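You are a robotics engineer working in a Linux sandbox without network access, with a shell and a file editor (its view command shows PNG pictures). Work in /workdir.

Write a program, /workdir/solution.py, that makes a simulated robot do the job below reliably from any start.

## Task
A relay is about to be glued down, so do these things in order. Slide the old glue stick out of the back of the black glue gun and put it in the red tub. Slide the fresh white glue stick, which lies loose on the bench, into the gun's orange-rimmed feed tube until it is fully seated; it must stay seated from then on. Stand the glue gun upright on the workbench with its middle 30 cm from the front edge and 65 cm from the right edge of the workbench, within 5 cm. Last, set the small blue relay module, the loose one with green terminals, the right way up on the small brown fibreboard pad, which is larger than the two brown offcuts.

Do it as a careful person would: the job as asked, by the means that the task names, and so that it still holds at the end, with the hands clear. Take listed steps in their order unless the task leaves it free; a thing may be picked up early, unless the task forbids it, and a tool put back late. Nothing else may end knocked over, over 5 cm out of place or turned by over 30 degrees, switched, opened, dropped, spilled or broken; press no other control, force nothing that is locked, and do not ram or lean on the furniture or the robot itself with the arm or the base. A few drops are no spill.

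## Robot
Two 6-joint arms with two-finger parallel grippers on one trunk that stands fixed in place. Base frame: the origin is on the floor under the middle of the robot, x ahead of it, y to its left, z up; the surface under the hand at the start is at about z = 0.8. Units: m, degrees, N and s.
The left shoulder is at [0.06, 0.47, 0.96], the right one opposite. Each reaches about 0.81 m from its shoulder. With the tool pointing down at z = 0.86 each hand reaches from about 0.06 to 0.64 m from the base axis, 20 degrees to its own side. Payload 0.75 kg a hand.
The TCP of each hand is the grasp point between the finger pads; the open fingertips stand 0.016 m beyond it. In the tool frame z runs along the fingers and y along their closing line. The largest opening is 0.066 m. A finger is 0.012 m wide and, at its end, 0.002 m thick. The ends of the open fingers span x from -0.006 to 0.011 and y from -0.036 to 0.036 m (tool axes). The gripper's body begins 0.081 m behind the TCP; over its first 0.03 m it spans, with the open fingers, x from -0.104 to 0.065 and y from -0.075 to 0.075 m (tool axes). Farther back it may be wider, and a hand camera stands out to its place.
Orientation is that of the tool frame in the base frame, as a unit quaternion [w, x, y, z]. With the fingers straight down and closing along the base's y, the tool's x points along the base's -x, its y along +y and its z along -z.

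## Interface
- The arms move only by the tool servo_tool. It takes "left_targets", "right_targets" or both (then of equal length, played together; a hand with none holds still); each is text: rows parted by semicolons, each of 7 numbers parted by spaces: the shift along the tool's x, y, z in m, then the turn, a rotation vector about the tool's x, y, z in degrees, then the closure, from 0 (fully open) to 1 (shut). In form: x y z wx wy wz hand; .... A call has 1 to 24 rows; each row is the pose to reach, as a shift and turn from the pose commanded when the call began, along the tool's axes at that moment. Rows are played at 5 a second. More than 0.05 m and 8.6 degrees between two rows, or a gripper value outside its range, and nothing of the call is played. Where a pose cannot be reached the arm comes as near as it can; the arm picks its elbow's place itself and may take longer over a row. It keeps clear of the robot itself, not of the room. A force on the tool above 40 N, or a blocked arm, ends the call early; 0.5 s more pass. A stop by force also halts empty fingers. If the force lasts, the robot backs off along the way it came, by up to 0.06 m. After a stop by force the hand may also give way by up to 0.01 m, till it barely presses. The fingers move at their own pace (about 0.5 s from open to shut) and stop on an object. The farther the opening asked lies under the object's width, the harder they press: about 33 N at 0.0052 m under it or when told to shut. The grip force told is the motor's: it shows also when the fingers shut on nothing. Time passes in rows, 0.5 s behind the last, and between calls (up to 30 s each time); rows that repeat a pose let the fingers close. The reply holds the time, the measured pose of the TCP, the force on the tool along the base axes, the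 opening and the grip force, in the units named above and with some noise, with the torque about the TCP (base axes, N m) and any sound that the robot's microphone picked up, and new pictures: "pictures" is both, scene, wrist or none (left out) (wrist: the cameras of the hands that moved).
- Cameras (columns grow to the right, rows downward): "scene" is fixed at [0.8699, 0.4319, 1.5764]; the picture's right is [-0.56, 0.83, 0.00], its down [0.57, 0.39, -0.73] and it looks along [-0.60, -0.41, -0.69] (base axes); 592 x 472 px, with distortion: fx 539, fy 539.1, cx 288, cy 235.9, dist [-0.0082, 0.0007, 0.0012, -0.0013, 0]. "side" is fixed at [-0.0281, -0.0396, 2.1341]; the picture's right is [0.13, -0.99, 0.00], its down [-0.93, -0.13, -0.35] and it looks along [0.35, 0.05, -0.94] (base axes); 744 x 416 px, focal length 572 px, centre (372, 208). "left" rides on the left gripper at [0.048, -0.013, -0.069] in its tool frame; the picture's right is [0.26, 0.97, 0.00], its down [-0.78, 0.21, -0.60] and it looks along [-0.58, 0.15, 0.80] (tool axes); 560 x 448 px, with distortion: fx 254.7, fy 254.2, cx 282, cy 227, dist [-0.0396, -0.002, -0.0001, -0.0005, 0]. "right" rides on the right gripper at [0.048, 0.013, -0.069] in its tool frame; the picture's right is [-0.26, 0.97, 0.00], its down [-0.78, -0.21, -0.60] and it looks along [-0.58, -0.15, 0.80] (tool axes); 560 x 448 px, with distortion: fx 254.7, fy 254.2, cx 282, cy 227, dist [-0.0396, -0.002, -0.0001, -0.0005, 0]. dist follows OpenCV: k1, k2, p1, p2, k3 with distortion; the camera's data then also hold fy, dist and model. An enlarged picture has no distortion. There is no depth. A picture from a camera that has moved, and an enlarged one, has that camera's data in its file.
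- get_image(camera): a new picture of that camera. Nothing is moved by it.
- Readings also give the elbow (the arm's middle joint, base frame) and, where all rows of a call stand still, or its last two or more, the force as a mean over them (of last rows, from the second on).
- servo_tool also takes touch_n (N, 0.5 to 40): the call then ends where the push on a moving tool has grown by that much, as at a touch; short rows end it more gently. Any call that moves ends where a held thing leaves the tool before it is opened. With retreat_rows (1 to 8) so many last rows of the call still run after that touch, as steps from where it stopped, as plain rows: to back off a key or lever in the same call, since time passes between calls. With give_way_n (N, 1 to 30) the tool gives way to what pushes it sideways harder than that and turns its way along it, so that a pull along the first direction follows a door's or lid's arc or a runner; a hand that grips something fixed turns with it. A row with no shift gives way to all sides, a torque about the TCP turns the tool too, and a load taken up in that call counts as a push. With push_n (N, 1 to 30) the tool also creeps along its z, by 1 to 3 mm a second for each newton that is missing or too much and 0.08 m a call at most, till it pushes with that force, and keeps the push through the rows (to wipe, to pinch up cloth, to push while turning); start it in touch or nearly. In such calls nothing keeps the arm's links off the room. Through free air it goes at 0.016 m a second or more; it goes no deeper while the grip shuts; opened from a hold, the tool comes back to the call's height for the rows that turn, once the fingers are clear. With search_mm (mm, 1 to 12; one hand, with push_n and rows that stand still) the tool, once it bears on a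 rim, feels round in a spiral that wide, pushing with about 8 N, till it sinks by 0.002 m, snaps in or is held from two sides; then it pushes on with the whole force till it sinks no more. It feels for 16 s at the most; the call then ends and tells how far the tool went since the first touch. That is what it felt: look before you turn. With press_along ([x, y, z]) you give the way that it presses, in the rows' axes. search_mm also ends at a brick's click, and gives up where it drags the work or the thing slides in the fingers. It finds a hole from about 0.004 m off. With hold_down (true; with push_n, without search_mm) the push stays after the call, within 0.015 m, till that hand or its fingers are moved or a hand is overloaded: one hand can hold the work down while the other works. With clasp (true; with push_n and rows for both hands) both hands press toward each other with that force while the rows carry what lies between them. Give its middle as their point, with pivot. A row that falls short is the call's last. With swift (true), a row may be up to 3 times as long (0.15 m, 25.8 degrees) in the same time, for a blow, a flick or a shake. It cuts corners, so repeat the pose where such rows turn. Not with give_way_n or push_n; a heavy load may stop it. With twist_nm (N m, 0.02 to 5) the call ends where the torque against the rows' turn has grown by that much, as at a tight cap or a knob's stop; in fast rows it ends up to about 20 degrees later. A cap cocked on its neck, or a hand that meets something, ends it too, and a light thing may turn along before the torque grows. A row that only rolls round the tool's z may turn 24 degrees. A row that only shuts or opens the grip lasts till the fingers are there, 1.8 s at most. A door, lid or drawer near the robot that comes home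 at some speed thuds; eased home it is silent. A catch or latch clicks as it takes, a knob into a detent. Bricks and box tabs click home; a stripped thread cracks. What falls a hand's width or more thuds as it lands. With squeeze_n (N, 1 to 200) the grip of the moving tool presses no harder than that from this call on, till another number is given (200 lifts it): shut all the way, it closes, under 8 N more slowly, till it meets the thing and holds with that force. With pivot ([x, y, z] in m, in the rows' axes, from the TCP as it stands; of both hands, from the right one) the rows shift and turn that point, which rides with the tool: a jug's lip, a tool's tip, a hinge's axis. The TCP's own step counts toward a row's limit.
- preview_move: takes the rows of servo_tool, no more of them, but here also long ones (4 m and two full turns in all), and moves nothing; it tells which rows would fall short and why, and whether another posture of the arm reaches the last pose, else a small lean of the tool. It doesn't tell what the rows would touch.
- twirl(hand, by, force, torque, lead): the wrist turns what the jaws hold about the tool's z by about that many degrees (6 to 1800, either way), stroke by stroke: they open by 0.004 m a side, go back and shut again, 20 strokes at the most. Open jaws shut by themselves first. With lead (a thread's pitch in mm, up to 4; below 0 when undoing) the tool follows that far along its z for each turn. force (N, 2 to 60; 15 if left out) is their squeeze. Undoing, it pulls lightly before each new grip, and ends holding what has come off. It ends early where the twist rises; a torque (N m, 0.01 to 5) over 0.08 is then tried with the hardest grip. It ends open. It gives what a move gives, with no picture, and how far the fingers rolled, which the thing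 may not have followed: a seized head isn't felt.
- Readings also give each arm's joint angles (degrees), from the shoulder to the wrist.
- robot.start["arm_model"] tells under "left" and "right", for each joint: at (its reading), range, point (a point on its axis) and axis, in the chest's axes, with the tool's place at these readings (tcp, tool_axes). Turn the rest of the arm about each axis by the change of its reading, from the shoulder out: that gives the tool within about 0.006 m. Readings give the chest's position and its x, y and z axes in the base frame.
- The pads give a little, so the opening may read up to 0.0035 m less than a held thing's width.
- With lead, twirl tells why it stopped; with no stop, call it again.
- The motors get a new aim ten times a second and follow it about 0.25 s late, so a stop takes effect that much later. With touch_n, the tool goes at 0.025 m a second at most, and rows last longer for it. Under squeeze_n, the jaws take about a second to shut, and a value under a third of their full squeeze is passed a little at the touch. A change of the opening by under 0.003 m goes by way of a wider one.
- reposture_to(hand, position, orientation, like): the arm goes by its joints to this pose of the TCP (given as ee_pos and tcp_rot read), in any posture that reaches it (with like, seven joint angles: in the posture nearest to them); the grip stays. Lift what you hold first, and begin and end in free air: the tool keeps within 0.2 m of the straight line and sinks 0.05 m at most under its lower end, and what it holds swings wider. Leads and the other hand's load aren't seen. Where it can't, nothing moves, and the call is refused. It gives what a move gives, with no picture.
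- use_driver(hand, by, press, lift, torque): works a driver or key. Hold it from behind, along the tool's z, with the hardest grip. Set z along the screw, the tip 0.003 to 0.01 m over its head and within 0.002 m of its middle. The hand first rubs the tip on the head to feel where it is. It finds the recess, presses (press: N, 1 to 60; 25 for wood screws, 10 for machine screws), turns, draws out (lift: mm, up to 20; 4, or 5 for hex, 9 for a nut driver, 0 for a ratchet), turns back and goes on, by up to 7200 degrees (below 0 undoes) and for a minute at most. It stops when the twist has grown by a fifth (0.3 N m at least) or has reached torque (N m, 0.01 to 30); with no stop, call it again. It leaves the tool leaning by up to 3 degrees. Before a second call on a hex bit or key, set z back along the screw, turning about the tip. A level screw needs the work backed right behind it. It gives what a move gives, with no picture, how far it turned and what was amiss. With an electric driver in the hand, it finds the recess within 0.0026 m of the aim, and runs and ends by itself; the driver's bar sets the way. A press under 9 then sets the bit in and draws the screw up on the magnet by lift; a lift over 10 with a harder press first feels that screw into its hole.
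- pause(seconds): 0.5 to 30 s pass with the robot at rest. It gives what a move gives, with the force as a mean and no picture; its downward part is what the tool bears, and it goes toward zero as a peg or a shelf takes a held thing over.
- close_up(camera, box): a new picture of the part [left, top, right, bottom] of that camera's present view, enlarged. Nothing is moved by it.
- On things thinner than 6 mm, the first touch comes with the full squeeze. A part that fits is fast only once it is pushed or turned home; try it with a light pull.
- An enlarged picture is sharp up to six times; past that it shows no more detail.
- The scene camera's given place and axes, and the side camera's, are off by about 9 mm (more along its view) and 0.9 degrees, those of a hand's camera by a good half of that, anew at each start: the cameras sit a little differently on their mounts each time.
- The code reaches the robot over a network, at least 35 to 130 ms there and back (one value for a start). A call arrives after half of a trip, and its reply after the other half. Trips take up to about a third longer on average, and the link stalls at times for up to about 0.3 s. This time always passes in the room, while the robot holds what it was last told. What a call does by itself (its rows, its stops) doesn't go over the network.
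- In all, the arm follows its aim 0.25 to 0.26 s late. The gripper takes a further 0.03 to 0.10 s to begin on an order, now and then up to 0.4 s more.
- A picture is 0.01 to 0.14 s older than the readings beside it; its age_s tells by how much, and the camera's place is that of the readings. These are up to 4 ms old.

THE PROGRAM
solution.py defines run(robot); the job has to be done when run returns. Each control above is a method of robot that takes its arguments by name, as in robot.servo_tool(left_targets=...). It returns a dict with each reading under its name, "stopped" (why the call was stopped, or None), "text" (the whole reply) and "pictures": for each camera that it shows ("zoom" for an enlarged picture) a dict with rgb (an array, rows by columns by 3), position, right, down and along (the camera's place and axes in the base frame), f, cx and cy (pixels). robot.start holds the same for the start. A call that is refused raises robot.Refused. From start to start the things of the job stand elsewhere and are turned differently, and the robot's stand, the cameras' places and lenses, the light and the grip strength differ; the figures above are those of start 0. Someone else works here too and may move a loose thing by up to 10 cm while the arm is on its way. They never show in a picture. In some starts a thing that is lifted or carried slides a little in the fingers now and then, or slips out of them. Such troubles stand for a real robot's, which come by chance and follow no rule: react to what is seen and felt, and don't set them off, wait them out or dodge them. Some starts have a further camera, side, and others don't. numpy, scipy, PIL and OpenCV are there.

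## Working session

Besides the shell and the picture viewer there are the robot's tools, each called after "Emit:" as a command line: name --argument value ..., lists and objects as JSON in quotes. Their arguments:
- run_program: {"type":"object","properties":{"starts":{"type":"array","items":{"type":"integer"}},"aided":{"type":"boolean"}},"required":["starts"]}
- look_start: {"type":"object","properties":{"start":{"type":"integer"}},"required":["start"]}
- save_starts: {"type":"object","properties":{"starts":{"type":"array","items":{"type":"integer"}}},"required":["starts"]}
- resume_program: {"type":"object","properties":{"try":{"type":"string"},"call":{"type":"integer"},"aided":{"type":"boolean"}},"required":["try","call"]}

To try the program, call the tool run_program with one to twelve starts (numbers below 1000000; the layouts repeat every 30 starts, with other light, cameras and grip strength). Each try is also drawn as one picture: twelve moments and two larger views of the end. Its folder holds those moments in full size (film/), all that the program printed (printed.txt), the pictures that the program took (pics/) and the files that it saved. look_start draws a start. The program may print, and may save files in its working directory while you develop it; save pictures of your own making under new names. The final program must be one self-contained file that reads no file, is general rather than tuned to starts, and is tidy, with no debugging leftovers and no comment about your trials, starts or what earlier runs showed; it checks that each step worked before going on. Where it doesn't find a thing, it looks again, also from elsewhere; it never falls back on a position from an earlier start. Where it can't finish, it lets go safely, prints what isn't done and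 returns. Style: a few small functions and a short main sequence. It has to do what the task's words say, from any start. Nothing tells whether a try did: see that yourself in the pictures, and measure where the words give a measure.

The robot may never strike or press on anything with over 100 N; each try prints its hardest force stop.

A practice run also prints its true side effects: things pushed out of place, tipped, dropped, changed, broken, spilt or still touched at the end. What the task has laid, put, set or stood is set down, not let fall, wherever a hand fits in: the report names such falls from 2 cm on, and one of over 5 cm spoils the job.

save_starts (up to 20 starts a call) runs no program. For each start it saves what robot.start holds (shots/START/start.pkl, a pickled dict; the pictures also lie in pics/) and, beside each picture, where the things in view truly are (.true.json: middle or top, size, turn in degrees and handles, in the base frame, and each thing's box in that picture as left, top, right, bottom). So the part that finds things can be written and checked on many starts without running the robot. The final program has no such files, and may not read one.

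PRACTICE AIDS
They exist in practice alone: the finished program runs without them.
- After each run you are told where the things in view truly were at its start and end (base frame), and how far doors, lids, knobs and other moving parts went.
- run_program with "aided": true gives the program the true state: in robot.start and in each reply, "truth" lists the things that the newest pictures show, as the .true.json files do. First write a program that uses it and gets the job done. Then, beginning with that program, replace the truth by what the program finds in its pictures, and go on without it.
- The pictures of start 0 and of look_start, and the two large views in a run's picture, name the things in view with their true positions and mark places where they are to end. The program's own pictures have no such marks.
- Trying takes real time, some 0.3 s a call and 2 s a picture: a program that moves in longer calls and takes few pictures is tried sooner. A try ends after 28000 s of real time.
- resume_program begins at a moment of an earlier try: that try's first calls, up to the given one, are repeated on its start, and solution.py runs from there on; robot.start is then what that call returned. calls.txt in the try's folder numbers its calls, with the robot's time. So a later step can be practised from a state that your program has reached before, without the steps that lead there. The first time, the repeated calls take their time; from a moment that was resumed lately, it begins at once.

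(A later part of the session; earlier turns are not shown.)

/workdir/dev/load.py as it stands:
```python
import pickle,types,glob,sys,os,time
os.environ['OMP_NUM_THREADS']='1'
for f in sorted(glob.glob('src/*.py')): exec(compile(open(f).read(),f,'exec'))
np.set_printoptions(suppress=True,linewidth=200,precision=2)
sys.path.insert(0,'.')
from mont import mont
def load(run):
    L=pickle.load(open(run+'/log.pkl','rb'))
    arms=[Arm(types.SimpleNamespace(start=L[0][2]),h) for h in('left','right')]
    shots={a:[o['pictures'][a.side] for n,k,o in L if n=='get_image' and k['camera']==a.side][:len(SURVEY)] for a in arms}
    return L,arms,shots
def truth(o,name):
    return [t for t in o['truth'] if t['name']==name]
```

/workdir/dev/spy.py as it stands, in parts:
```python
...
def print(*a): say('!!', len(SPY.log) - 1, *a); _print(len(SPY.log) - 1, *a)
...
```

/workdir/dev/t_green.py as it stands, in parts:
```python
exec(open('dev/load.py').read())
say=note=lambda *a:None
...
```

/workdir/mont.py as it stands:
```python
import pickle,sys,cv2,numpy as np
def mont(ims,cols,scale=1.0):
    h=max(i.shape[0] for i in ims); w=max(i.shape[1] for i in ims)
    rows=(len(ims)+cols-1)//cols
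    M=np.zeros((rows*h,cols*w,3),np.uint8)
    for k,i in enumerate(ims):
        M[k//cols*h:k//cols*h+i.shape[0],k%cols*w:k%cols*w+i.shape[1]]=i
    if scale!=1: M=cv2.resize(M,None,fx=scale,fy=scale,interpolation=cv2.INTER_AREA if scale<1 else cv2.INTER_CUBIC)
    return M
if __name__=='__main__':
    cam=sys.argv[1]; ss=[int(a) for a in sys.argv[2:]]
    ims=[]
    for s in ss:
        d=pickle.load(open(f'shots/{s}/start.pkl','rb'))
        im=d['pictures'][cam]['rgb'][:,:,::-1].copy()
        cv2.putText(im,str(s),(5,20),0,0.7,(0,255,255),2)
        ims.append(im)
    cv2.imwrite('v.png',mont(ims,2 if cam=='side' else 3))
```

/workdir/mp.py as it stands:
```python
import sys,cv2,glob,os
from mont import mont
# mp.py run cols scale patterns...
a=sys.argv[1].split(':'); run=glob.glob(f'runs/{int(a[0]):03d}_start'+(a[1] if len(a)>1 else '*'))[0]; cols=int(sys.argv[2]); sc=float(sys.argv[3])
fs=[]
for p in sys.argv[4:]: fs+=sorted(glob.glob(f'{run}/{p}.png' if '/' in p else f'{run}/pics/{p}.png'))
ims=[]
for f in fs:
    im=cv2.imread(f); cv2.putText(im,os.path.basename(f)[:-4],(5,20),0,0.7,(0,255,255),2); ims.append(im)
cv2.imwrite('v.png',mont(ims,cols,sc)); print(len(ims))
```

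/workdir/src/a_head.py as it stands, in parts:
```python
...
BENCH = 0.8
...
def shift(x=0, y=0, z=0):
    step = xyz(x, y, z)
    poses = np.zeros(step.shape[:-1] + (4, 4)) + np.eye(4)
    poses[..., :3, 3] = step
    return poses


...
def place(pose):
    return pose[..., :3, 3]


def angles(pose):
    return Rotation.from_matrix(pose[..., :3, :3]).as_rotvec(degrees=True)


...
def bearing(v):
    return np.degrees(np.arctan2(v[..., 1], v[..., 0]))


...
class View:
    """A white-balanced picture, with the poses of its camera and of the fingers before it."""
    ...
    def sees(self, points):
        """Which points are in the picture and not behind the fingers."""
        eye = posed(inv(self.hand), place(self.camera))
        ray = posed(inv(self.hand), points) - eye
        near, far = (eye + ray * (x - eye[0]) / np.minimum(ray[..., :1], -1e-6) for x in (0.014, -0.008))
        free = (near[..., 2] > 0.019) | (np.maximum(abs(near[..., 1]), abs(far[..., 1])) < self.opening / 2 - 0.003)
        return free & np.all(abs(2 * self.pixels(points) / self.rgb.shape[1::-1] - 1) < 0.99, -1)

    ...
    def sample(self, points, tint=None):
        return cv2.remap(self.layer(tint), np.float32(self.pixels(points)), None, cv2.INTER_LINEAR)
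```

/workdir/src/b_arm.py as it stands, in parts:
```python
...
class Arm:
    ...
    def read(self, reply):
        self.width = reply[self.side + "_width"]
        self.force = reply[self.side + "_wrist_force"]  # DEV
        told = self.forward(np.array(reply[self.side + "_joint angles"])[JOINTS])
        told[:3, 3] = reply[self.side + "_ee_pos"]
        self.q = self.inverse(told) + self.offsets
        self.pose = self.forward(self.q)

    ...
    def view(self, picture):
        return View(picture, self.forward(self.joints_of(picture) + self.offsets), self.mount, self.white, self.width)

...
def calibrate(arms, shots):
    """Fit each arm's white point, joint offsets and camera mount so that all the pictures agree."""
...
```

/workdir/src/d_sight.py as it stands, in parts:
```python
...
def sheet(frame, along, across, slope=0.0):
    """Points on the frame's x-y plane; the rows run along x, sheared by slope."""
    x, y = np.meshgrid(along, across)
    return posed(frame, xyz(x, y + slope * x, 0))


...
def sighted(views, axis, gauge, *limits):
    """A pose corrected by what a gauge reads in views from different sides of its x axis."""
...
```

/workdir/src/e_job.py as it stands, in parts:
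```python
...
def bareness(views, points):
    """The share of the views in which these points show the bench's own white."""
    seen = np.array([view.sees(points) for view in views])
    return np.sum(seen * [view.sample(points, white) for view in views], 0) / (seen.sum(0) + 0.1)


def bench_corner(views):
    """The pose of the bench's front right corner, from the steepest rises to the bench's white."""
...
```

Emit:
run_program --starts '[5012,7024,8015,4021]' --aided true

```text
start 5012: the program ran to its end; ended at 678 s after 397 calls; force stops 0; side effects: none; picture: runs/025_start5012/film.png
truly, at the start (base frame, m): hot glue stick middle [0.621, 0.046, 0.904], turned 113.0 degrees; spent cell tub middle [0.312, -0.344, 0.82], turned -142.0 degrees; hot glue stick middle [0.309, -0.018, 0.804], turned 147.0 degrees; glue gun feed tube top [0.608, 0.075, 0.866], turned -96.0 degrees; glue gun middle [0.619, 0.051, 0.86], turned 113.0 degrees; workbench middle [0.67, 0.16, 0.4], turned -90.0 degrees; relay module middle [0.303, -0.147, 0.808], turned -106.0 degrees; fibreboard mounting pad middle [0.421, 0.189, 0.803], turned 91.0 degrees; fan test button middle [0.538, 0.198, 0.825], slid to -0.0 (shut 0.0, open 0.002); test button middle [0.566, -0.289, 0.823], slid to -0.0 (shut 0.0, open 0.002); speed dial middle [0.538, 0.255, 0.829], turned to 0.0 degrees (shut 0.0, open 240.0); cell tester middle [0.58, -0.26, 0.815], turned -90.0 degrees; charge switch middle [0.538, 0.305, 0.824], turned to -12.0 degrees (shut -12.0, open 12.0); cap middle [0.365, -0.55, 0.929], turned -90.0 degrees; red motor wire middle [0.607, 0.193, 0.838]; battery board middle [0.59, 0.235, 0.822], turned -90.0 degrees
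truly, at the end (base frame, m): hot glue stick middle [0.314, -0.338, 0.806], turned 6.0 degrees; spent cell tub middle [0.313, -0.344, 0.82], turned -142.0 degrees; hot glue stick middle [0.515, -0.11, 0.903], turned 5.0 degrees; glue gun feed tube top [0.484, -0.113, 0.864], turned -24.0 degrees; glue gun middle [0.51, -0.11, 0.858], turned -175.0 degrees; workbench middle [0.67, 0.16, 0.4], turned -90.0 degrees; relay module middle [0.418, 0.19, 0.814], turned -60.0 degrees; fibreboard mounting pad middle [0.421, 0.189, 0.803], turned 91.0 degrees; cap middle [0.365, -0.55, 0.929], turned -90.0 degrees; bottle of rinse water middle [0.365, -0.55, 0.868], turned -90.0 degrees; flux cleaning toothbrush middle [0.275, -0.6, 0.808], turned -82.0 degrees; lab beaker middle [0.38, -0.655, 0.847], turned -90.0 degrees; fibreboard offcut middle [0.53, 0.5, 0.801], turned -20.0 degrees; load switch middle [0.538, 0.35, 0.824], turned to -12.0 degrees (shut -12.0, open 12.0); charge switch middle [0.538, 0.305, 0.824], turned to -12.0 degrees (shut -12.0, open 12.0); speed dial middle [0.538, 0.255, 0.829], turned to 0.0 degrees (shut 0.0, open 240.0)
truly, parts that move: fan test button slides from 0 (shut) to 2 (open) mm: -0 at the start, -0 to -0 on the way, -0 at the end; test button slides from 0 (shut) to 2 (open) mm: -0 at the start, -0 to -0 on the way, -0 at the end; speed dial turns from 0 (shut) to 240 (open) degrees: 0 at the start, 0 to 0 on the way, 0 at the end; charge switch turns from -12 (shut) to 12 (open) degrees: -12 at the start, -12 to -12 on the way, -12 at the end; load switch turns from -12 (shut) to 12 (open) degrees: -12 at the start, -12 to -12 on the way, -12 at the end; glue gun trigger turns from 0 (shut) to 16 (open) degrees: -0 at the start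, -0 to -0 on the way, -0 at the end; front holder bay spring slides from -2 (shut) to 1 (open) mm: -0.1 at the start, -0.1 to -0.1 on the way, -0.1 at the end; back holder bay spring slides from -2 (shut) to 1 (open) mm: -0.1 at the start, -0.1 to -0.1 on the way, -0.1 at the end
287 While trying to set the relay the right way up on the pad: the relay is not in the fingers

start 7024: the program ran to its end; ended at 602 s after 353 calls; force stops 0; side effects: none; picture: runs/025_start7024/film.png
truly, at the start (base frame, m): hot glue stick middle [0.621, 0.096, 0.904], turned 113.0 degrees; spent cell tub middle [0.361, -0.151, 0.82], turned -176.0 degrees; hot glue stick middle [0.46, 0.026, 0.804], turned -44.0 degrees; glue gun feed tube top [0.608, 0.125, 0.866], turned -96.0 degrees; glue gun middle [0.619, 0.101, 0.86], turned 113.0 degrees; workbench middle [0.67, 0.21, 0.4], turned -90.0 degrees; relay module middle [0.297, 0.076, 0.808], turned 143.0 degrees; fibreboard mounting pad middle [0.416, 0.149, 0.803], turned -150.0 degrees; fan test button middle [0.538, 0.248, 0.825], slid to -0.0 (shut 0.0, open 0.002); speed dial middle [0.538, 0.305, 0.829], turned to 0.0 degrees (shut 0.0, open 240.0); test button middle [0.566, -0.239, 0.823], slid to -0.0 (shut 0.0, open 0.002); cap middle [0.365, -0.5, 0.929], turned -90.0 degrees; cell tester middle [0.579, -0.21, 0.815], turned -90.0 degrees; glue gun trigger middle [0.618, 0.102, 0.839], turned to -0.0 degrees (shut 0.0, open 16.0); red motor wire middle [0.607, 0.243, 0.838]
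truly, at the end (base frame, m): hot glue stick middle [0.362, -0.15, 0.806], turned 151.0 degrees; spent cell tub middle [0.361, -0.151, 0.82], turned -176.0 degrees; hot glue stick middle [0.514, -0.034, 0.903], turned 0.0 degrees; glue gun feed tube top [0.483, -0.034, 0.864], turned -28.0 degrees; glue gun middle [0.509, -0.034, 0.858], turned -180.0 degrees; workbench middle [0.67, 0.21, 0.4], turned -90.0 degrees; relay module middle [0.417, 0.147, 0.814], turned 179.0 degrees; fibreboard mounting pad middle [0.416, 0.149, 0.803], turned -150.0 degrees; cap middle [0.365, -0.5, 0.929], turned -90.0 degrees; bottle of rinse water middle [0.365, -0.5, 0.868], turned -90.0 degrees; flux cleaning toothbrush middle [0.275, -0.55, 0.808], turned -82.0 degrees; lab beaker middle [0.38, -0.605, 0.847], turned -90.0 degrees; load switch middle [0.538, 0.4, 0.824], turned to -12.0 degrees (shut -12.0, open 12.0); charge switch middle [0.538, 0.355, 0.824], turned to -12.0 degrees (shut -12.0, open 12.0); fibreboard offcut middle [0.53, 0.55, 0.801], turned -20.0 degrees; speed dial middle [0.538, 0.305, 0.829], turned to 0.0 degrees (shut 0.0, open 240.0)
truly, parts that move: fan test button slides from 0 (shut) to 2 (open) mm: -0 at the start, -0 to -0 on the way, -0 at the end; speed dial turns from 0 (shut) to 240 (open) degrees: 0 at the start, 0 to 0 on the way, 0 at the end; test button slides from 0 (shut) to 2 (open) mm: -0 at the start, -0 to -0 on the way, -0 at the end; glue gun trigger turns from 0 (shut) to 16 (open) degrees: -0 at the start, -0 to -0 on the way, -0 at the end; load switch turns from -12 (shut) to 12 (open) degrees: -12 at the start, -12 to -12 on the way, -12 at the end; charge switch turns from -12 (shut) to 12 (open) degrees: -12 at the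 start, -12 to -12 on the way, -12 at the end; back holder bay spring slides from -2 (shut) to 1 (open) mm: -0.1 at the start, -0.1 to -0.1 on the way, -0.1 at the end; tester bay spring slides from -2 (shut) to 1 (open) mm: -1.6 at the start, -1.6 to -1.6 on the way, -1.6 at the end

start 8015: the program ran to its end; ended at 586 s after 350 calls; force stops 0; side effects: none; picture: runs/025_start8015/film.png
truly, at the start (base frame, m): hot glue stick middle [0.621, 0.146, 0.904], turned 113.0 degrees; spent cell tub middle [0.404, -0.166, 0.82], turned 87.0 degrees; hot glue stick middle [0.417, -0.008, 0.804], turned 135.0 degrees; glue gun feed tube top [0.608, 0.175, 0.866], turned -96.0 degrees; glue gun middle [0.619, 0.151, 0.86], turned 113.0 degrees; workbench middle [0.67, 0.26, 0.4], turned -90.0 degrees; relay module middle [0.354, 0.102, 0.808], turned -73.0 degrees; fibreboard mounting pad middle [0.376, 0.266, 0.803], turned 55.0 degrees; fan test button middle [0.538, 0.298, 0.825], slid to -0.0 (shut 0.0, open 0.002); speed dial middle [0.538, 0.355, 0.829], turned to 0.0 degrees (shut 0.0, open 240.0); charge switch middle [0.538, 0.405, 0.824], turned to -12.0 degrees (shut -12.0, open 12.0); red motor wire middle [0.607, 0.293, 0.838]; battery board middle [0.59, 0.335, 0.822], turned -90.0 degrees; glue gun trigger middle [0.618, 0.152, 0.839], turned to -0.0 degrees (shut 0.0, open 16.0); load switch middle [0.538, 0.45, 0.824], turned to -12.0 degrees (shut -12.0, open 12.0); black battery wire middle [0.626, 0.298, 0.831]
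truly, at the end (base frame, m): hot glue stick middle [0.407, -0.165, 0.806], turned -61.0 degrees; spent cell tub middle [0.404, -0.166, 0.82], turned 87.0 degrees; hot glue stick middle [0.515, 0.013, 0.903], turned -1.0 degrees; glue gun feed tube top [0.484, 0.013, 0.864], turned -30.0 degrees; glue gun middle [0.51, 0.013, 0.858], turned 179.0 degrees; workbench middle [0.67, 0.26, 0.4], turned -90.0 degrees; relay module middle [0.376, 0.266, 0.814], turned -35.0 degrees; fibreboard mounting pad middle [0.376, 0.266, 0.803], turned 55.0 degrees; cap middle [0.365, -0.45, 0.929], turned -90.0 degrees; bottle of rinse water middle [0.365, -0.45, 0.868], turned -90.0 degrees; flux cleaning toothbrush middle [0.275, -0.5, 0.808], turned -82.0 degrees; lab beaker middle [0.38, -0.555, 0.847], turned -90.0 degrees; load switch middle [0.538, 0.45, 0.824], turned to -12.0 degrees (shut -12.0, open 12.0); charge switch middle [0.538, 0.405, 0.824], turned to -12.0 degrees (shut -12.0, open 12.0); speed dial middle [0.538, 0.355, 0.829], turned to 0.0 degrees (shut 0.0, open 240.0); fan test button middle [0.538, 0.298, 0.825], slid to -0.0 (shut 0.0, open 0.002)
truly, parts that move: fan test button slides from 0 (shut) to 2 (open) mm: -0 at the start, -0 to -0 on the way, -0 at the end; speed dial turns from 0 (shut) to 240 (open) degrees: 0 at the start, 0 to 0 on the way, 0 at the end; charge switch turns from -12 (shut) to 12 (open) degrees: -12 at the start, -12 to -12 on the way, -12 at the end; glue gun trigger turns from 0 (shut) to 16 (open) degrees: -0 at the start, -0 to -0 on the way, -0 at the end; load switch turns from -12 (shut) to 12 (open) degrees: -12 at the start, -12 to -12 on the way, -12 at the end; test button slides from 0 (shut) to 2 (open) mm: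 -0 at the start, -0 to -0 on the way, -0 at the end; tester bay spring slides from -2 (shut) to 1 (open) mm: -1.6 at the start, -1.6 to -1.6 on the way, -1.6 at the end; front holder bay spring slides from -2 (shut) to 1 (open) mm: -0.1 at the start, -0.1 to -0.1 on the way, -0.1 at the end

start 4021: the program ran to its end; ended at 657 s after 376 calls; force stops 0; side effects: none; picture: runs/025_start4021/film.png
truly, at the start (base frame, m): hot glue stick middle [0.671, 0.096, 0.904], turned 113.0 degrees; spent cell tub middle [0.465, -0.225, 0.82], turned 106.0 degrees; hot glue stick middle [0.365, 0.061, 0.804], turned -22.0 degrees; glue gun feed tube top [0.658, 0.125, 0.866], turned -96.0 degrees; glue gun middle [0.669, 0.101, 0.86], turned 113.0 degrees; workbench middle [0.72, 0.21, 0.4], turned -90.0 degrees; relay module middle [0.358, -0.141, 0.808], turned 164.0 degrees; fibreboard mounting pad middle [0.444, 0.214, 0.803], turned 158.0 degrees; fan test button middle [0.588, 0.248, 0.825], slid to -0.0 (shut 0.0, open 0.002); speed dial middle [0.588, 0.305, 0.829], turned to 0.0 degrees (shut 0.0, open 240.0); charge switch middle [0.588, 0.355, 0.824], turned to -12.0 degrees (shut -12.0, open 12.0); red motor wire middle [0.657, 0.243, 0.838]; glue gun trigger middle [0.668, 0.102, 0.839], turned to -0.0 degrees (shut 0.0, open 16.0); battery board middle [0.64, 0.285, 0.822], turned -90.0 degrees; lithium cell with the torn sleeve middle [0.676, 0.176, 0.814], turned 92.0 degrees; black current sensor link wire middle [0.662, 0.24, 0.81]
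truly, at the end (base frame, m): hot glue stick middle [0.466, -0.223, 0.806], turned 139.0 degrees; spent cell tub middle [0.465, -0.225, 0.82], turned 106.0 degrees; hot glue stick middle [0.57, -0.032, 0.903], turned -179.0 degrees; glue gun feed tube top [0.538, -0.032, 0.864], turned -29.0 degrees; glue gun middle [0.565, -0.032, 0.858], turned -180.0 degrees; workbench middle [0.72, 0.21, 0.4], turned -90.0 degrees; relay module middle [0.446, 0.214, 0.814], turned 173.0 degrees; fibreboard mounting pad middle [0.445, 0.213, 0.803], turned 158.0 degrees; cap middle [0.415, -0.5, 0.929], turned -90.0 degrees; bottle of rinse water middle [0.415, -0.5, 0.868], turned -90.0 degrees; flux cleaning toothbrush middle [0.325, -0.55, 0.808], turned -82.0 degrees; lab beaker middle [0.43, -0.605, 0.847], turned -90.0 degrees; load switch middle [0.588, 0.4, 0.824], turned to -12.0 degrees (shut -12.0, open 12.0); charge switch middle [0.588, 0.355, 0.824], turned to -12.0 degrees (shut -12.0, open 12.0)
truly, parts that move: fan test button slides from 0 (shut) to 2 (open) mm: -0 at the start, -0 to -0 on the way, -0 at the end; speed dial turns from 0 (shut) to 240 (open) degrees: 0 at the start, 0 to 0 on the way, 0 at the end; charge switch turns from -12 (shut) to 12 (open) degrees: -12 at the start, -12 to -12 on the way, -12 at the end; glue gun trigger turns from 0 (shut) to 16 (open) degrees: -0 at the start, -0 to -0 on the way, -0 at the end; load switch turns from -12 (shut) to 12 (open) degrees: -12 at the start, -12 to -12 on the way, -12 at the end; test button slides from 0 (shut) to 2 (open) mm: -0 at the start, -0 to -0 on the way, -0 at the end; tester bay spring slides from -2 (shut) to 1 (open) mm: -1.6 at the start, -1.6 to -1.6 on the way, -1.6 at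 the end; back holder bay spring slides from -2 (shut) to 1 (open) mm: -0.1 at the start, -0.1 to -0.1 on the way, -0.1 at the end
73 While trying to bring the glue gun within reach of both hands: the glue gun is no longer where it was
```

```bash
cd /workdir && cp final_v1.py solution.py; for s in 4021 8015 7024; do echo == $s; grep -E 'glue gun|tip fix|entered|creep 0.002|!!' runs/025_start$s/say.txt | grep -v ' rim \| slid ' | cut -c1-170; done; grep -E 'relay' runs/025_start5012/say.txt | cut -c1-150
```

```text
== 4021
[32] survey glue gun 0.51 at [669.  95. 800.] 114.3 lean 0.0 err [ 0.  -6.  -0.9] 1.3 tilt 0
[35] find glue gun 0.69 at [669.5  94.  800. ] 112.3 lean 0.0 err [ 0.5 -7.  -0.9] -0.7 tilt 0
[70] confirm glue gun 0.72 at [672.8  94.4 800. ] 112.8 lean -1.8 err [ 2.1 -7.3 -0.9] -0.2 tilt 0
not confirmed glue gun 0.7169231297229964 [-16.5  22.5  -0. ]
!! 73 While trying to bring the glue gun within reach of both hands: the glue gun is no longer where it was
[86] find glue gun 0.69 at [669.6  94.2 800. ] 113.0 lean 0.0 err [ 0.6 -6.8 -0.9] 0.0 tilt 0
[89] confirm glue gun 0.70 at [672.8  94.7 800. ] 112.3 lean -1.9 err [ 1.9 -7.1 -0.9] -0.7 tilt 0
[92] confirm glue gun 0.76 at [673.3  93.5 800. ] 111.9 lean -1.5 err [ 2.9 -8.1 -0.9] -1.1 tilt 0
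closed glue gun left 6.4 True 0.0391 [-1.8  1.1 -1.1] [-1.3, 0.8, -0.1]
[128] find glue gun 0.75 at [396.5  17.5 800. ] 168.9 lean 0.0 err [-0.5 -4.5  1.1] -0.1 tilt 1
[135] refined glue gun 0.00 at [396.8  15.6 800. ] 167.2 lean 0.6 err [-0.1 -5.8  1.1] -1.8 tilt 1
[173] find glue gun 0.70 at [394.1  15.7 800. ] 164.2 lean 0.0 err [-2.9 -5.3  1.1] -4.8 tilt 1
[180] refined glue gun 0.00 at [396.6  16.8 800. ] 168.5 lean -0.0 err [-0.4 -4.3  1.1] -0.5 tilt 1
tip fix [-3.5  0.6  3.6] [-0.   0.7  0. ]
tip fix [ 1.5 -0.2  0.7] [-0.  -0.7  0.2]
   creep 0.002 miss [-0.1  0.5 -1.3] bias [-1.1  0.5 -6.4] left [ 0.8  0.1 -2. ] [10.3, -5.3, -2.3]
   entered [6.9 0.4 1.1]
[247] find glue gun 0.72 at [394.   15.7 800. ] 165.5 lean 0.0 err [-3.  -5.3  1.1] -2.5 tilt 1
[254] refined glue gun 0.00 at [396.3  14.2 800. ] 166.4 lean 0.7 err [-0.5 -6.   1.1] -1.6 tilt 1
[257] find glue gun 0.70 at [393.8  16.  800. ] 166.2 lean 0.0 err [-3.2 -5.   1.1] -1.8 tilt 1
[262] confirm glue gun 0.76 at [390.4  20.  800. ] 168.2 lean 0.6 err [-6.5 -0.4  1.1] 0.2 tilt 1
[265] confirm glue gun 0.76 at [391.3  20.4 800. ] 168.3 lean 0.1 err [-5.7 -0.5  1.1] 0.3 tilt 1
closed glue gun right 2.0 True 0.0416 [ 0.2  0.5 -0.8] [2.8, 8.3, -0.4]
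[300] find glue gun 0.72 at [564. -34. 800.] -179.2 lean 0.0 err [-1.  -2.   1.1] 0.8 tilt 1
[308] refined glue gun 0.00 at [564.1 -33.7 800. ] -179.4 lean -0.2 err [-0.9 -1.9  1.1] 0.6 tilt 1
[363] find glue gun 0.73 at [561.9 -34.7 800. ] -178.5 lean 0.0 err [-3.1 -2.7  1.1] 1.5 tilt 1
[371] refined glue gun 0.00 at [563.7 -33.7 800. ] -179.7 lean -0.7 err [-1.3 -2.4  1.1] 0.3 tilt 1
== 8015
[32] survey glue gun 0.55 at [626.5 153.5 800. ] 114.3 lean 0.0 err [ 7.5  2.5 -0.9] 1.3 tilt 0
[35] find glue gun 0.68 at [626.5 154.5 800. ] 114.3 lean 0.0 err [ 7.5  3.5 -0.9] 1.3 tilt 0
[73] confirm glue gun 0.75 at [626.9 152.2 800. ] 114.2 lean -0.0 err [ 7.9  1.2 -0.9] 1.2 tilt 0
[76] confirm glue gun 0.71 at [627.5 153.6 800. ] 114.5 lean -0.5 err [ 8.   2.3 -0.9] 1.5 tilt 0
closed glue gun left 2.7 True 0.0401 [-1.6  0.9 -0.7] [4.0, -2.2, -0.5]
[112] find glue gun 0.80 at [436.5  27.  800. ] 162.2 lean 0.0 err [5.5 2.  1.1] 0.2 tilt 1
[119] refined glue gun 0.00 at [437.3  26.6 800. ] 160.7 lean -0.0 err [6.3 1.6 1.1] -1.3 tilt 1
[157] find glue gun 0.73 at [434.9  26.6 800. ] 158.2 lean 0.0 err [3.9 1.6 1.1] -3.8 tilt 1
[164] refined glue gun 0.00 at [436.2  25.1 800. ] 161.0 lean 1.2 err [5.6 1.3 1.1] -1.0 tilt 1
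tip fix [-3.   1.2  0.8] [ 0.  -0.  -0.4]
   creep 0.002 miss [-0.  -0.  -0.3] bias [ 0.5  0.7 -0.8] left [ 0.1 -0.1 -0.4] [19.4, -11.0, -3.8]
   entered [6.9 0.6 0.1]
[230] find glue gun 0.76 at [435.4  27.5 800. ] 160.9 lean 0.0 err [5.4 2.5 1.1] -1.1 tilt 1
[238] refined glue gun 0.00 at [436.5  26.5 800. ] 161.1 lean 0.3 err [6.6 1.8 1.1] -0.9 tilt 1
[241] find glue gun 0.68 at [434.8  26.6 800. ] 160.2 lean 0.0 err [4.8 1.6 1.1] -1.8 tilt 1
[244] confirm glue gun 0.82 at [435.6  26.5 800. ] 161.0 lean 0.5 err [5.8 2.  1.1] -1.0 tilt 1
[247] confirm glue gun 0.83 at [435.2  27.4 800. ] 161.6 lean 0.0 err [5.2 2.4 1.1] -0.4 tilt 1
closed glue gun left 1.8 True 0.0391 [ 1.5 -0.5 -0.3] [1.9, -1.2, 0.3]
[282] find glue gun 0.71 at [515.5  13.5 800. ] 177.5 lean 0.0 err [5.5 0.5 1.1] -1.5 tilt 1
[289] refined glue gun 0.00 at [517.3  12.4 800. ] 177.0 lean 1.2 err [7.3 0.6 1.1] -2.0 tilt 1
[337] find glue gun 0.70 at [516.  14. 800.] 178.2 lean 0.0 err [6.  1.  1.1] -0.8 tilt 1
[344] refined glue gun 0.00 at [517.   13.3 800. ] 177.4 lean 0.6 err [7.  0.9 1.1] -1.6 tilt 1
== 7024
[32] survey glue gun 0.56 at [621.5  97.5 800. ] 111.7 lean 0.0 err [ 2.5 -3.5 -0.9] -1.3 tilt 0
[35] find glue gun 0.69 at [621.5  99.  800. ] 111.7 lean 0.0 err [ 2.5 -2.  -0.9] -1.3 tilt 0
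[73] confirm glue gun 0.72 at [624.6  99.4 800. ] 114.7 lean -1.4 err [ 4.2 -2.2 -0.9] 1.7 tilt 0
[76] confirm glue gun 0.75 at [626.5 100.1 800.1] 115.2 lean -2.6 err [ 5.  -2.  -0.9] 2.2 tilt 0
closed glue gun left 3.6 True 0.0394 [-0.6  0.   0.5] [-0.8, 0.6, -0.3]
[112] find glue gun 0.75 at [408.  13. 800.] 162.9 lean 0.0 err [1.  0.  1.1] 0.9 tilt 1
[120] refined glue gun 0.00 at [408.   10.8 800. ] 160.6 lean 0.7 err [ 1.3 -1.5  1.1] -1.4 tilt 1
[158] find glue gun 0.70 at [405.8  13.6 800. ] 158.9 lean 0.0 err [-1.2 -0.4  1.1] -3.1 tilt 1
[166] refined glue gun 0.00 at [408.8  11.9 800. ] 161.2 lean 0.0 err [ 1.8 -2.1  1.1] -0.8 tilt 1
tip fix [-3.5 -0.8 -0.2] [-0.  -0.4 -1.4]
   creep 0.002 miss [-0.4 -0.5  0.2] bias [ -1.4   0.8 -17. ] left [ 1.1 -1.6 -0.8] [2.7, -1.2, 5.6]
   entered [ 8.5 -0.1  0.4]
[231] find glue gun 0.67 at [406.8  11.8 800. ] 161.5 lean 0.0 err [-0.2 -2.2  1.1] -0.5 tilt 1
[238] refined glue gun 0.00 at [408.2  10.6 800. ] 161.4 lean 0.9 err [ 1.5 -2.5  1.1] -0.6 tilt 1
[241] find glue gun 0.70 at [406.6  13.  800. ] 159.5 lean 0.0 err [-0.4 -1.   1.1] -2.5 tilt 1
[245] confirm glue gun 0.81 at [408.7  12.3 800. ] 161.0 lean -0.2 err [ 1.7 -1.9  1.1] -1.0 tilt 1
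[248] confirm glue gun 0.71 at [407.8  12.2 800. ] 161.4 lean 0.2 err [ 0.9 -1.6  1.1] -0.6 tilt 1
closed glue gun right 2.2 True 0.0394 [-0.3 -0.7  0.5] [1.3, -1.2, 0.2]
[282] find glue gun 0.78 at [509. -36. 800.] -179.2 lean 0.0 err [ 0.  -2.   1.1] 0.8 tilt 1
[289] refined glue gun 0.00 at [510.6 -34.6 800. ] -179.2 lean -0.4 err [ 1.6 -1.1  1.1] 0.8 tilt 1
[340] find glue gun 0.73 at [507.6 -36.  800. ] -178.5 lean 0.0 err [-1.4 -2.   1.1] 1.5 tilt 1
[347] refined glue gun 0.00 at [510.9 -33.7 800. ] -178.9 lean -1.1 err [ 1.9 -0.8  1.1] 1.1 tilt 1
[32] survey relay 0.59 at [ 303.7 -145.5  800. ] 164.7 lean 0.0 err [0.7 1.5 0.5] 0.7 tilt 0
[270] find relay 0.82 at [ 303.  -144.8  800. ] 164.7 lean 0.0 err [0.  2.2 0.5] 0.7 tilt 0
[274] confirm relay 0.76 at [ 306.8 -147.3  800. ] -15.3 lean 0.0 err [ 3.8 -0.3  0.5] 0.7 tilt 0
closed relay left 5.8 True 0.0 [-2.  -2.7 -4.4] [2.4, -11.7, -2.5]
!! 287 While trying to set the relay the right way up on the pad: the relay is not in the fingers
[304] find relay 0.83 at [ 253.7 -210.3  800. ] 0.0 lean 0.0 err [0.7 2.7 0.5] 1.0 tilt 0
[307] confirm relay 0.75 at [ 253.2 -210.8  800. ] 0.2 lean 0.0 err [0.2 2.2 0.5] 1.2 tilt 0
closed relay right 1.0 True 0.0138 [-0.2 -1.3  0.9] [-0.2, -0.8, -0.7]
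[338] find relay 0.65 at [328.2 -35.7 800. ] 119.2 lean 0.0 err [-1.8  2.3  0.5] -0.8 tilt 0
[342] confirm relay 0.77 at [330.2 -38.7 800. ] -60.8 lean 0.0 err [ 0.2 -0.7  0.5] -0.8 tilt 0
closed relay left 0.5 True 0.0138 [ 0.4  0.6 -0.6] [-1.4, 1.9, -0.3]
[377] find relay 0.83 at [420.3 193.3 800. ] 29.1 lean 0.0 err [ 2.3  3.3 -5.5] -0.9 tilt 0
```

```bash
cd /workdir && cat > dev/t_edge.py <<'EOF'
exec(open('dev/load.py').read())
say=note=lambda *a:None
L,arms,shots=load('runs/025_start5012'); calibrate(arms,shots)
views=[a.view(p) for a in arms for p in shots[a]]
c=bench_corner(views); print(place(c),bearing(c[:,0]))
g=sheet(shift(z=BENCH),np.arange(0.1,0.8,0.002),np.arange(-0.95,-0.4,0.002))
ims=[]
for v in views:
    if v.sees(g)[100:120].mean()>0.03:
        im=np.uint8(np.clip(v.sample(g)[...,::-1]*200*v.sees(g)[...,None],0,255)); im[110,::4]=(0,0,255); ims.append(im)
im=np.uint8(bareness(views,g)*255)[...,None].repeat(3,2); im[110,::4]=(0,0,255); ims.append(im)
cv2.imwrite('v.png',mont(ims,4,1.1))
EOF
timeout 300 python dev/t_edge.py
```

```text
[ 0.21 -0.75  0.8 ] 0.0
```

View /workdir/v.png

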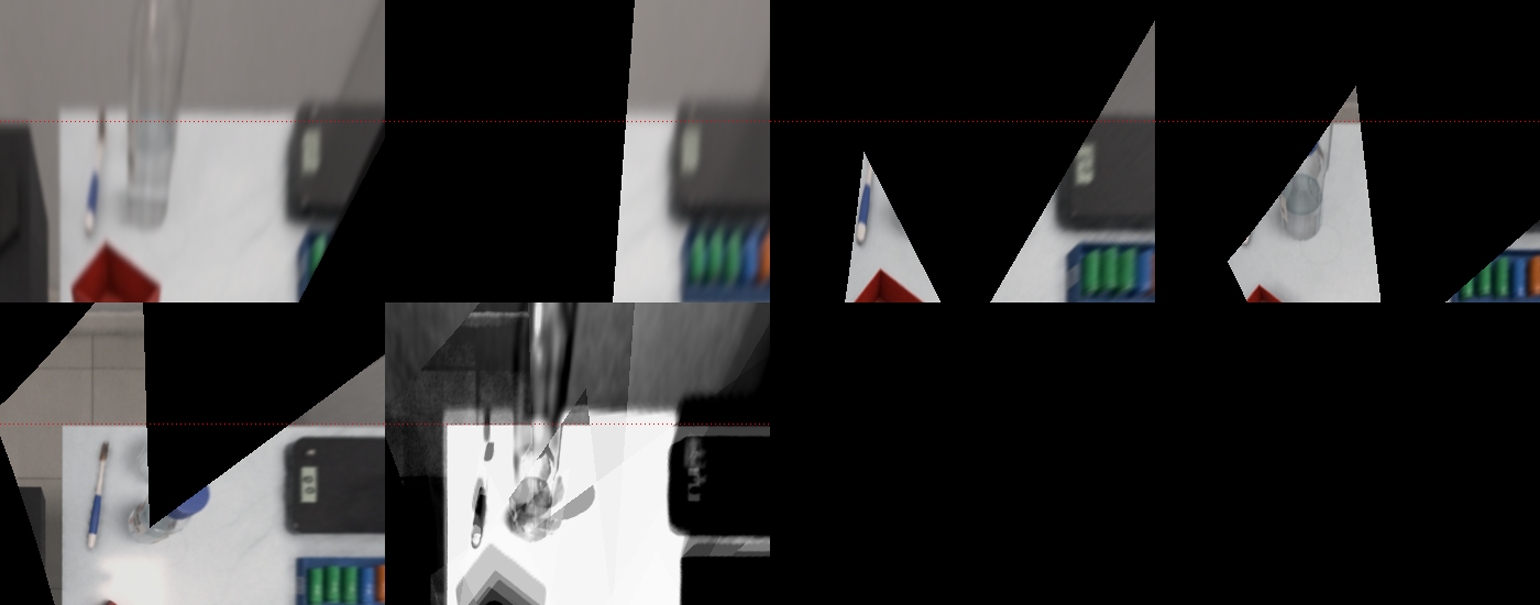

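```bash
cd /workdir && ls runs/024_start7024/pics | grep png | sed 's/.png//' | tr '\n' ' '; F=$(ls runs/024_start7024/pics | grep zoom.png | sed -n 5,20p | sed 's/.png//'); python mp.py 24:7024 4 0.6 $F
```

```text
000_left 000_right 000_scene 000_side 007_left 010_left 012_left 014_left 017_left 019_left 021_left 024_right 026_right 029_right 031_right 034_right 036_right 038_right 042_left 046_left 050_left 090_left 093_left 135_left 139_zoom 140_left 142_zoom 143_left 165_right 187_left 191_zoom 192_left 194_zoom 195_left 201_right 204_right 208_left 211_left 229_zoom 231_zoom 252_zoom 254_zoom 257_zoom 259_zoom 281_zoom 283_zoom 286_zoom 288_zoom 309_zoom 312_zoom 315_zoom 318_zoom 339_zoom 341_zoom 344_zoom 347_zoom 366_zoom 369_zoom 399_left 402_zoom 403_left 406_zoom 407_left 410_left 414_right 418_left 435_zoom 438_zoom 460_zoom 462_zoom 473_left 476_zoom 477_left 479_zoom 480_left 483_left 487_right 491_right 504_left 508_right 511_right 548_right 552_zoom 553_right 555_zoom 556_right 560_left 563_left 566_left 597_left 600_left 603_left 607_right 611_zoom 612_right 614_zoom 615_right 16
```

View /workdir/v.png

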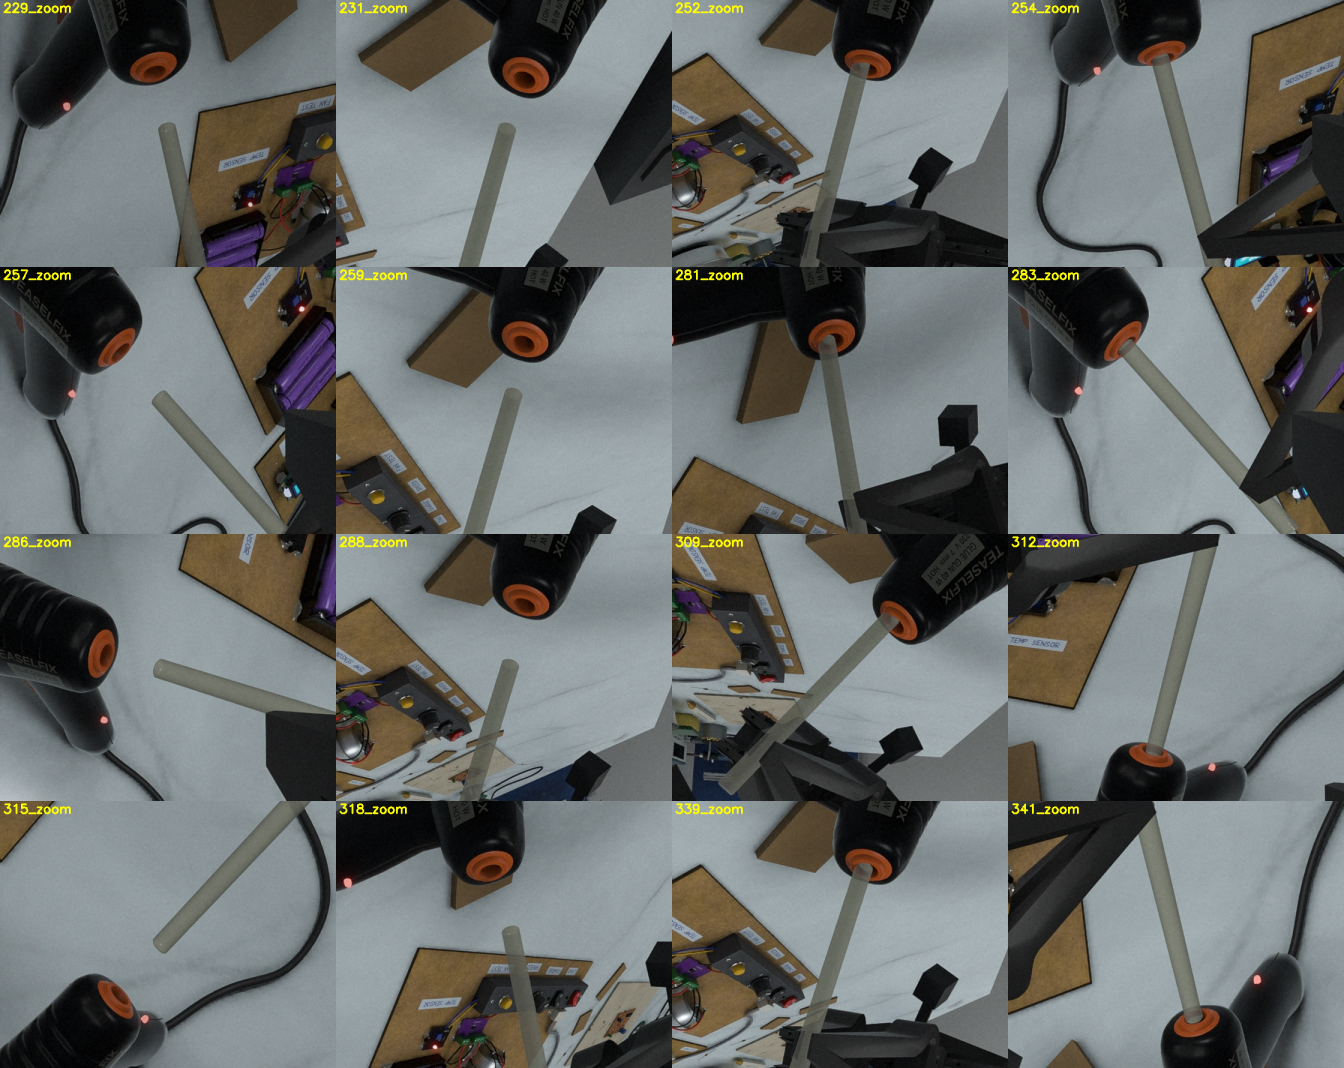

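```bash
cd /workdir && cat > dev/t_miss.py <<'EOF'
exec(open('dev/load.py').read())
say=note=lambda *a:None
np.set_printoptions(precision=1)
def mk(d):
    v=View.__new__(View); v.__dict__.update(d); v.rgb=np.float32(v.rgb); return v
for r in sorted(glob.glob('runs/022*')+glob.glob('runs/025*')):
    D=[d for d in pickle.load(open(r+'/dump.pkl','rb')) if d[2] is not None]
    out=[]
    for close,mouth,tip in D:
        close=[mk(c) for c in close]; m=sighted(close,mouth,ring_gauge)
        k=place(inv(m)@tip)*1000
        if k[0]>-10:
            seen=inv(m)@sighted(close,m,end_gauge,0.045,0.0)
            out.append(f'kin {k} seen {place(seen@shift(-place(seen)[0]))[1:]*1000} {angles(seen)[1:]}')
    print(r[5:],' | '.join(out))
EOF
timeout 500 python dev/t_miss.py; grep -h -E 'tip fix|entered|creep 0.002' runs/022_start15/say.txt runs/022_start13/say.txt
```

```text
022_start10 kin [ 7.5 -0.2  0.8] seen [0.6 0.1] [ 0.4 -0.7]
022_start11 kin [8.5 0.5 0.4] seen [ 0.2 -0.4] [0.6 0.3]
022_start12 kin [ 8.8 -0.4 -0.7] seen [0.5 0.4] [-0.3  0.2]
022_start13 kin [ 0.5 -0.   0.7] seen [-1.4  0.1] [ 1.4 -0. ] | kin [ 9.7 -0.1  0.8] seen [-0.2  0.7] [-0.9  0.5]
022_start14 kin [ 9.9  0.4 -1.2] seen [ 0.1 -0.6] [0.4 3. ]
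022_start15 kin [-0.5  0.  -2.1] seen [ 0.8 -2.1] [-1. -1.] | kin [ 1.4  0.6 -2.6] seen [-0.4 -2.5] [-2.3 -2.8] | kin [ 8.4  0.3 -0.7] seen [-0.2  0.1] [-0.9 -0.6]
022_start16 kin [ 7.2  0.3 -1.3] seen [-0.  -0.8] [0.3 0.3]
022_start8 kin [ 7.6  0.3 -0.3] seen [-0.  -0.2] [-1.  -0.3]
025_start4021 kin [6.9 0.4 1.1] seen [0.7 0.6] [1.6 0.8]
025_start5012 kin [ 9.7  1.  -0.6] seen [ 0.1 -0.7] [ 1.2 -0.7]
025_start7024 kin [ 8.5 -0.1  0.4] seen [-1.1 -0. ] [1.4 0. ]
025_start8015 kin [6.9 0.6 0.1] seen [ 0.3 -0.7] [0.3 1. ]
tip fix [-3.  -2.2  1. ] [ 0.   1.  -0.2]
   creep 0.002 miss [-4.4  1.1 -4.6] bias [-6.1  1.1 -5.5] left [-4.4  3.5 -3.5] [7.5, 1.7, 5.7]
   entered [-0.5  0.  -2.1]
tip fix [1.  0.3 1.2] [ 0.  -0.7  0. ]
   creep 0.002 miss [-5.8  2.1 -3.5] bias [-6.8  1.1 -4.9] left [-5.9  4.9 -2.3] [18.0, 9.4, 5.8]
   entered [ 1.4  0.6 -2.6]
tip fix [0.5 0.7 0. ] [ 0.  -0.4  1. ]
   creep 0.002 miss [-0.3  0.3  0.5] bias [-0.4  0.1  0.2] left [-0.2  0.2  0.3] [4.8, 2.7, 3.8]
   entered [ 8.4  0.3 -0.7]
tip fix [-1.  -1.9  5.1] [0.  0.4 0. ]
tip fix [-1.5  1.6 -0.2] [-0.   0.7  0.2]
   creep 0.002 miss [-2.3  0.6 -6. ] bias [-2.   1.  -8.2] left [-1.5 -1.  -6.6] [18.6, -12.0, 0.8]
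   entered [ 0.5 -0.   0.7]
tip fix [ 1.5 -0.8  0.2] [-0.  -0.7 -1.3]
   creep 0.002 miss [1.  0.4 0.7] bias [-0.4  0.6 -3.2] left [1.4 0.1 0.5] [16.0, -10.1, -4.5]
   entered [ 9.7 -0.1  0.8]
```

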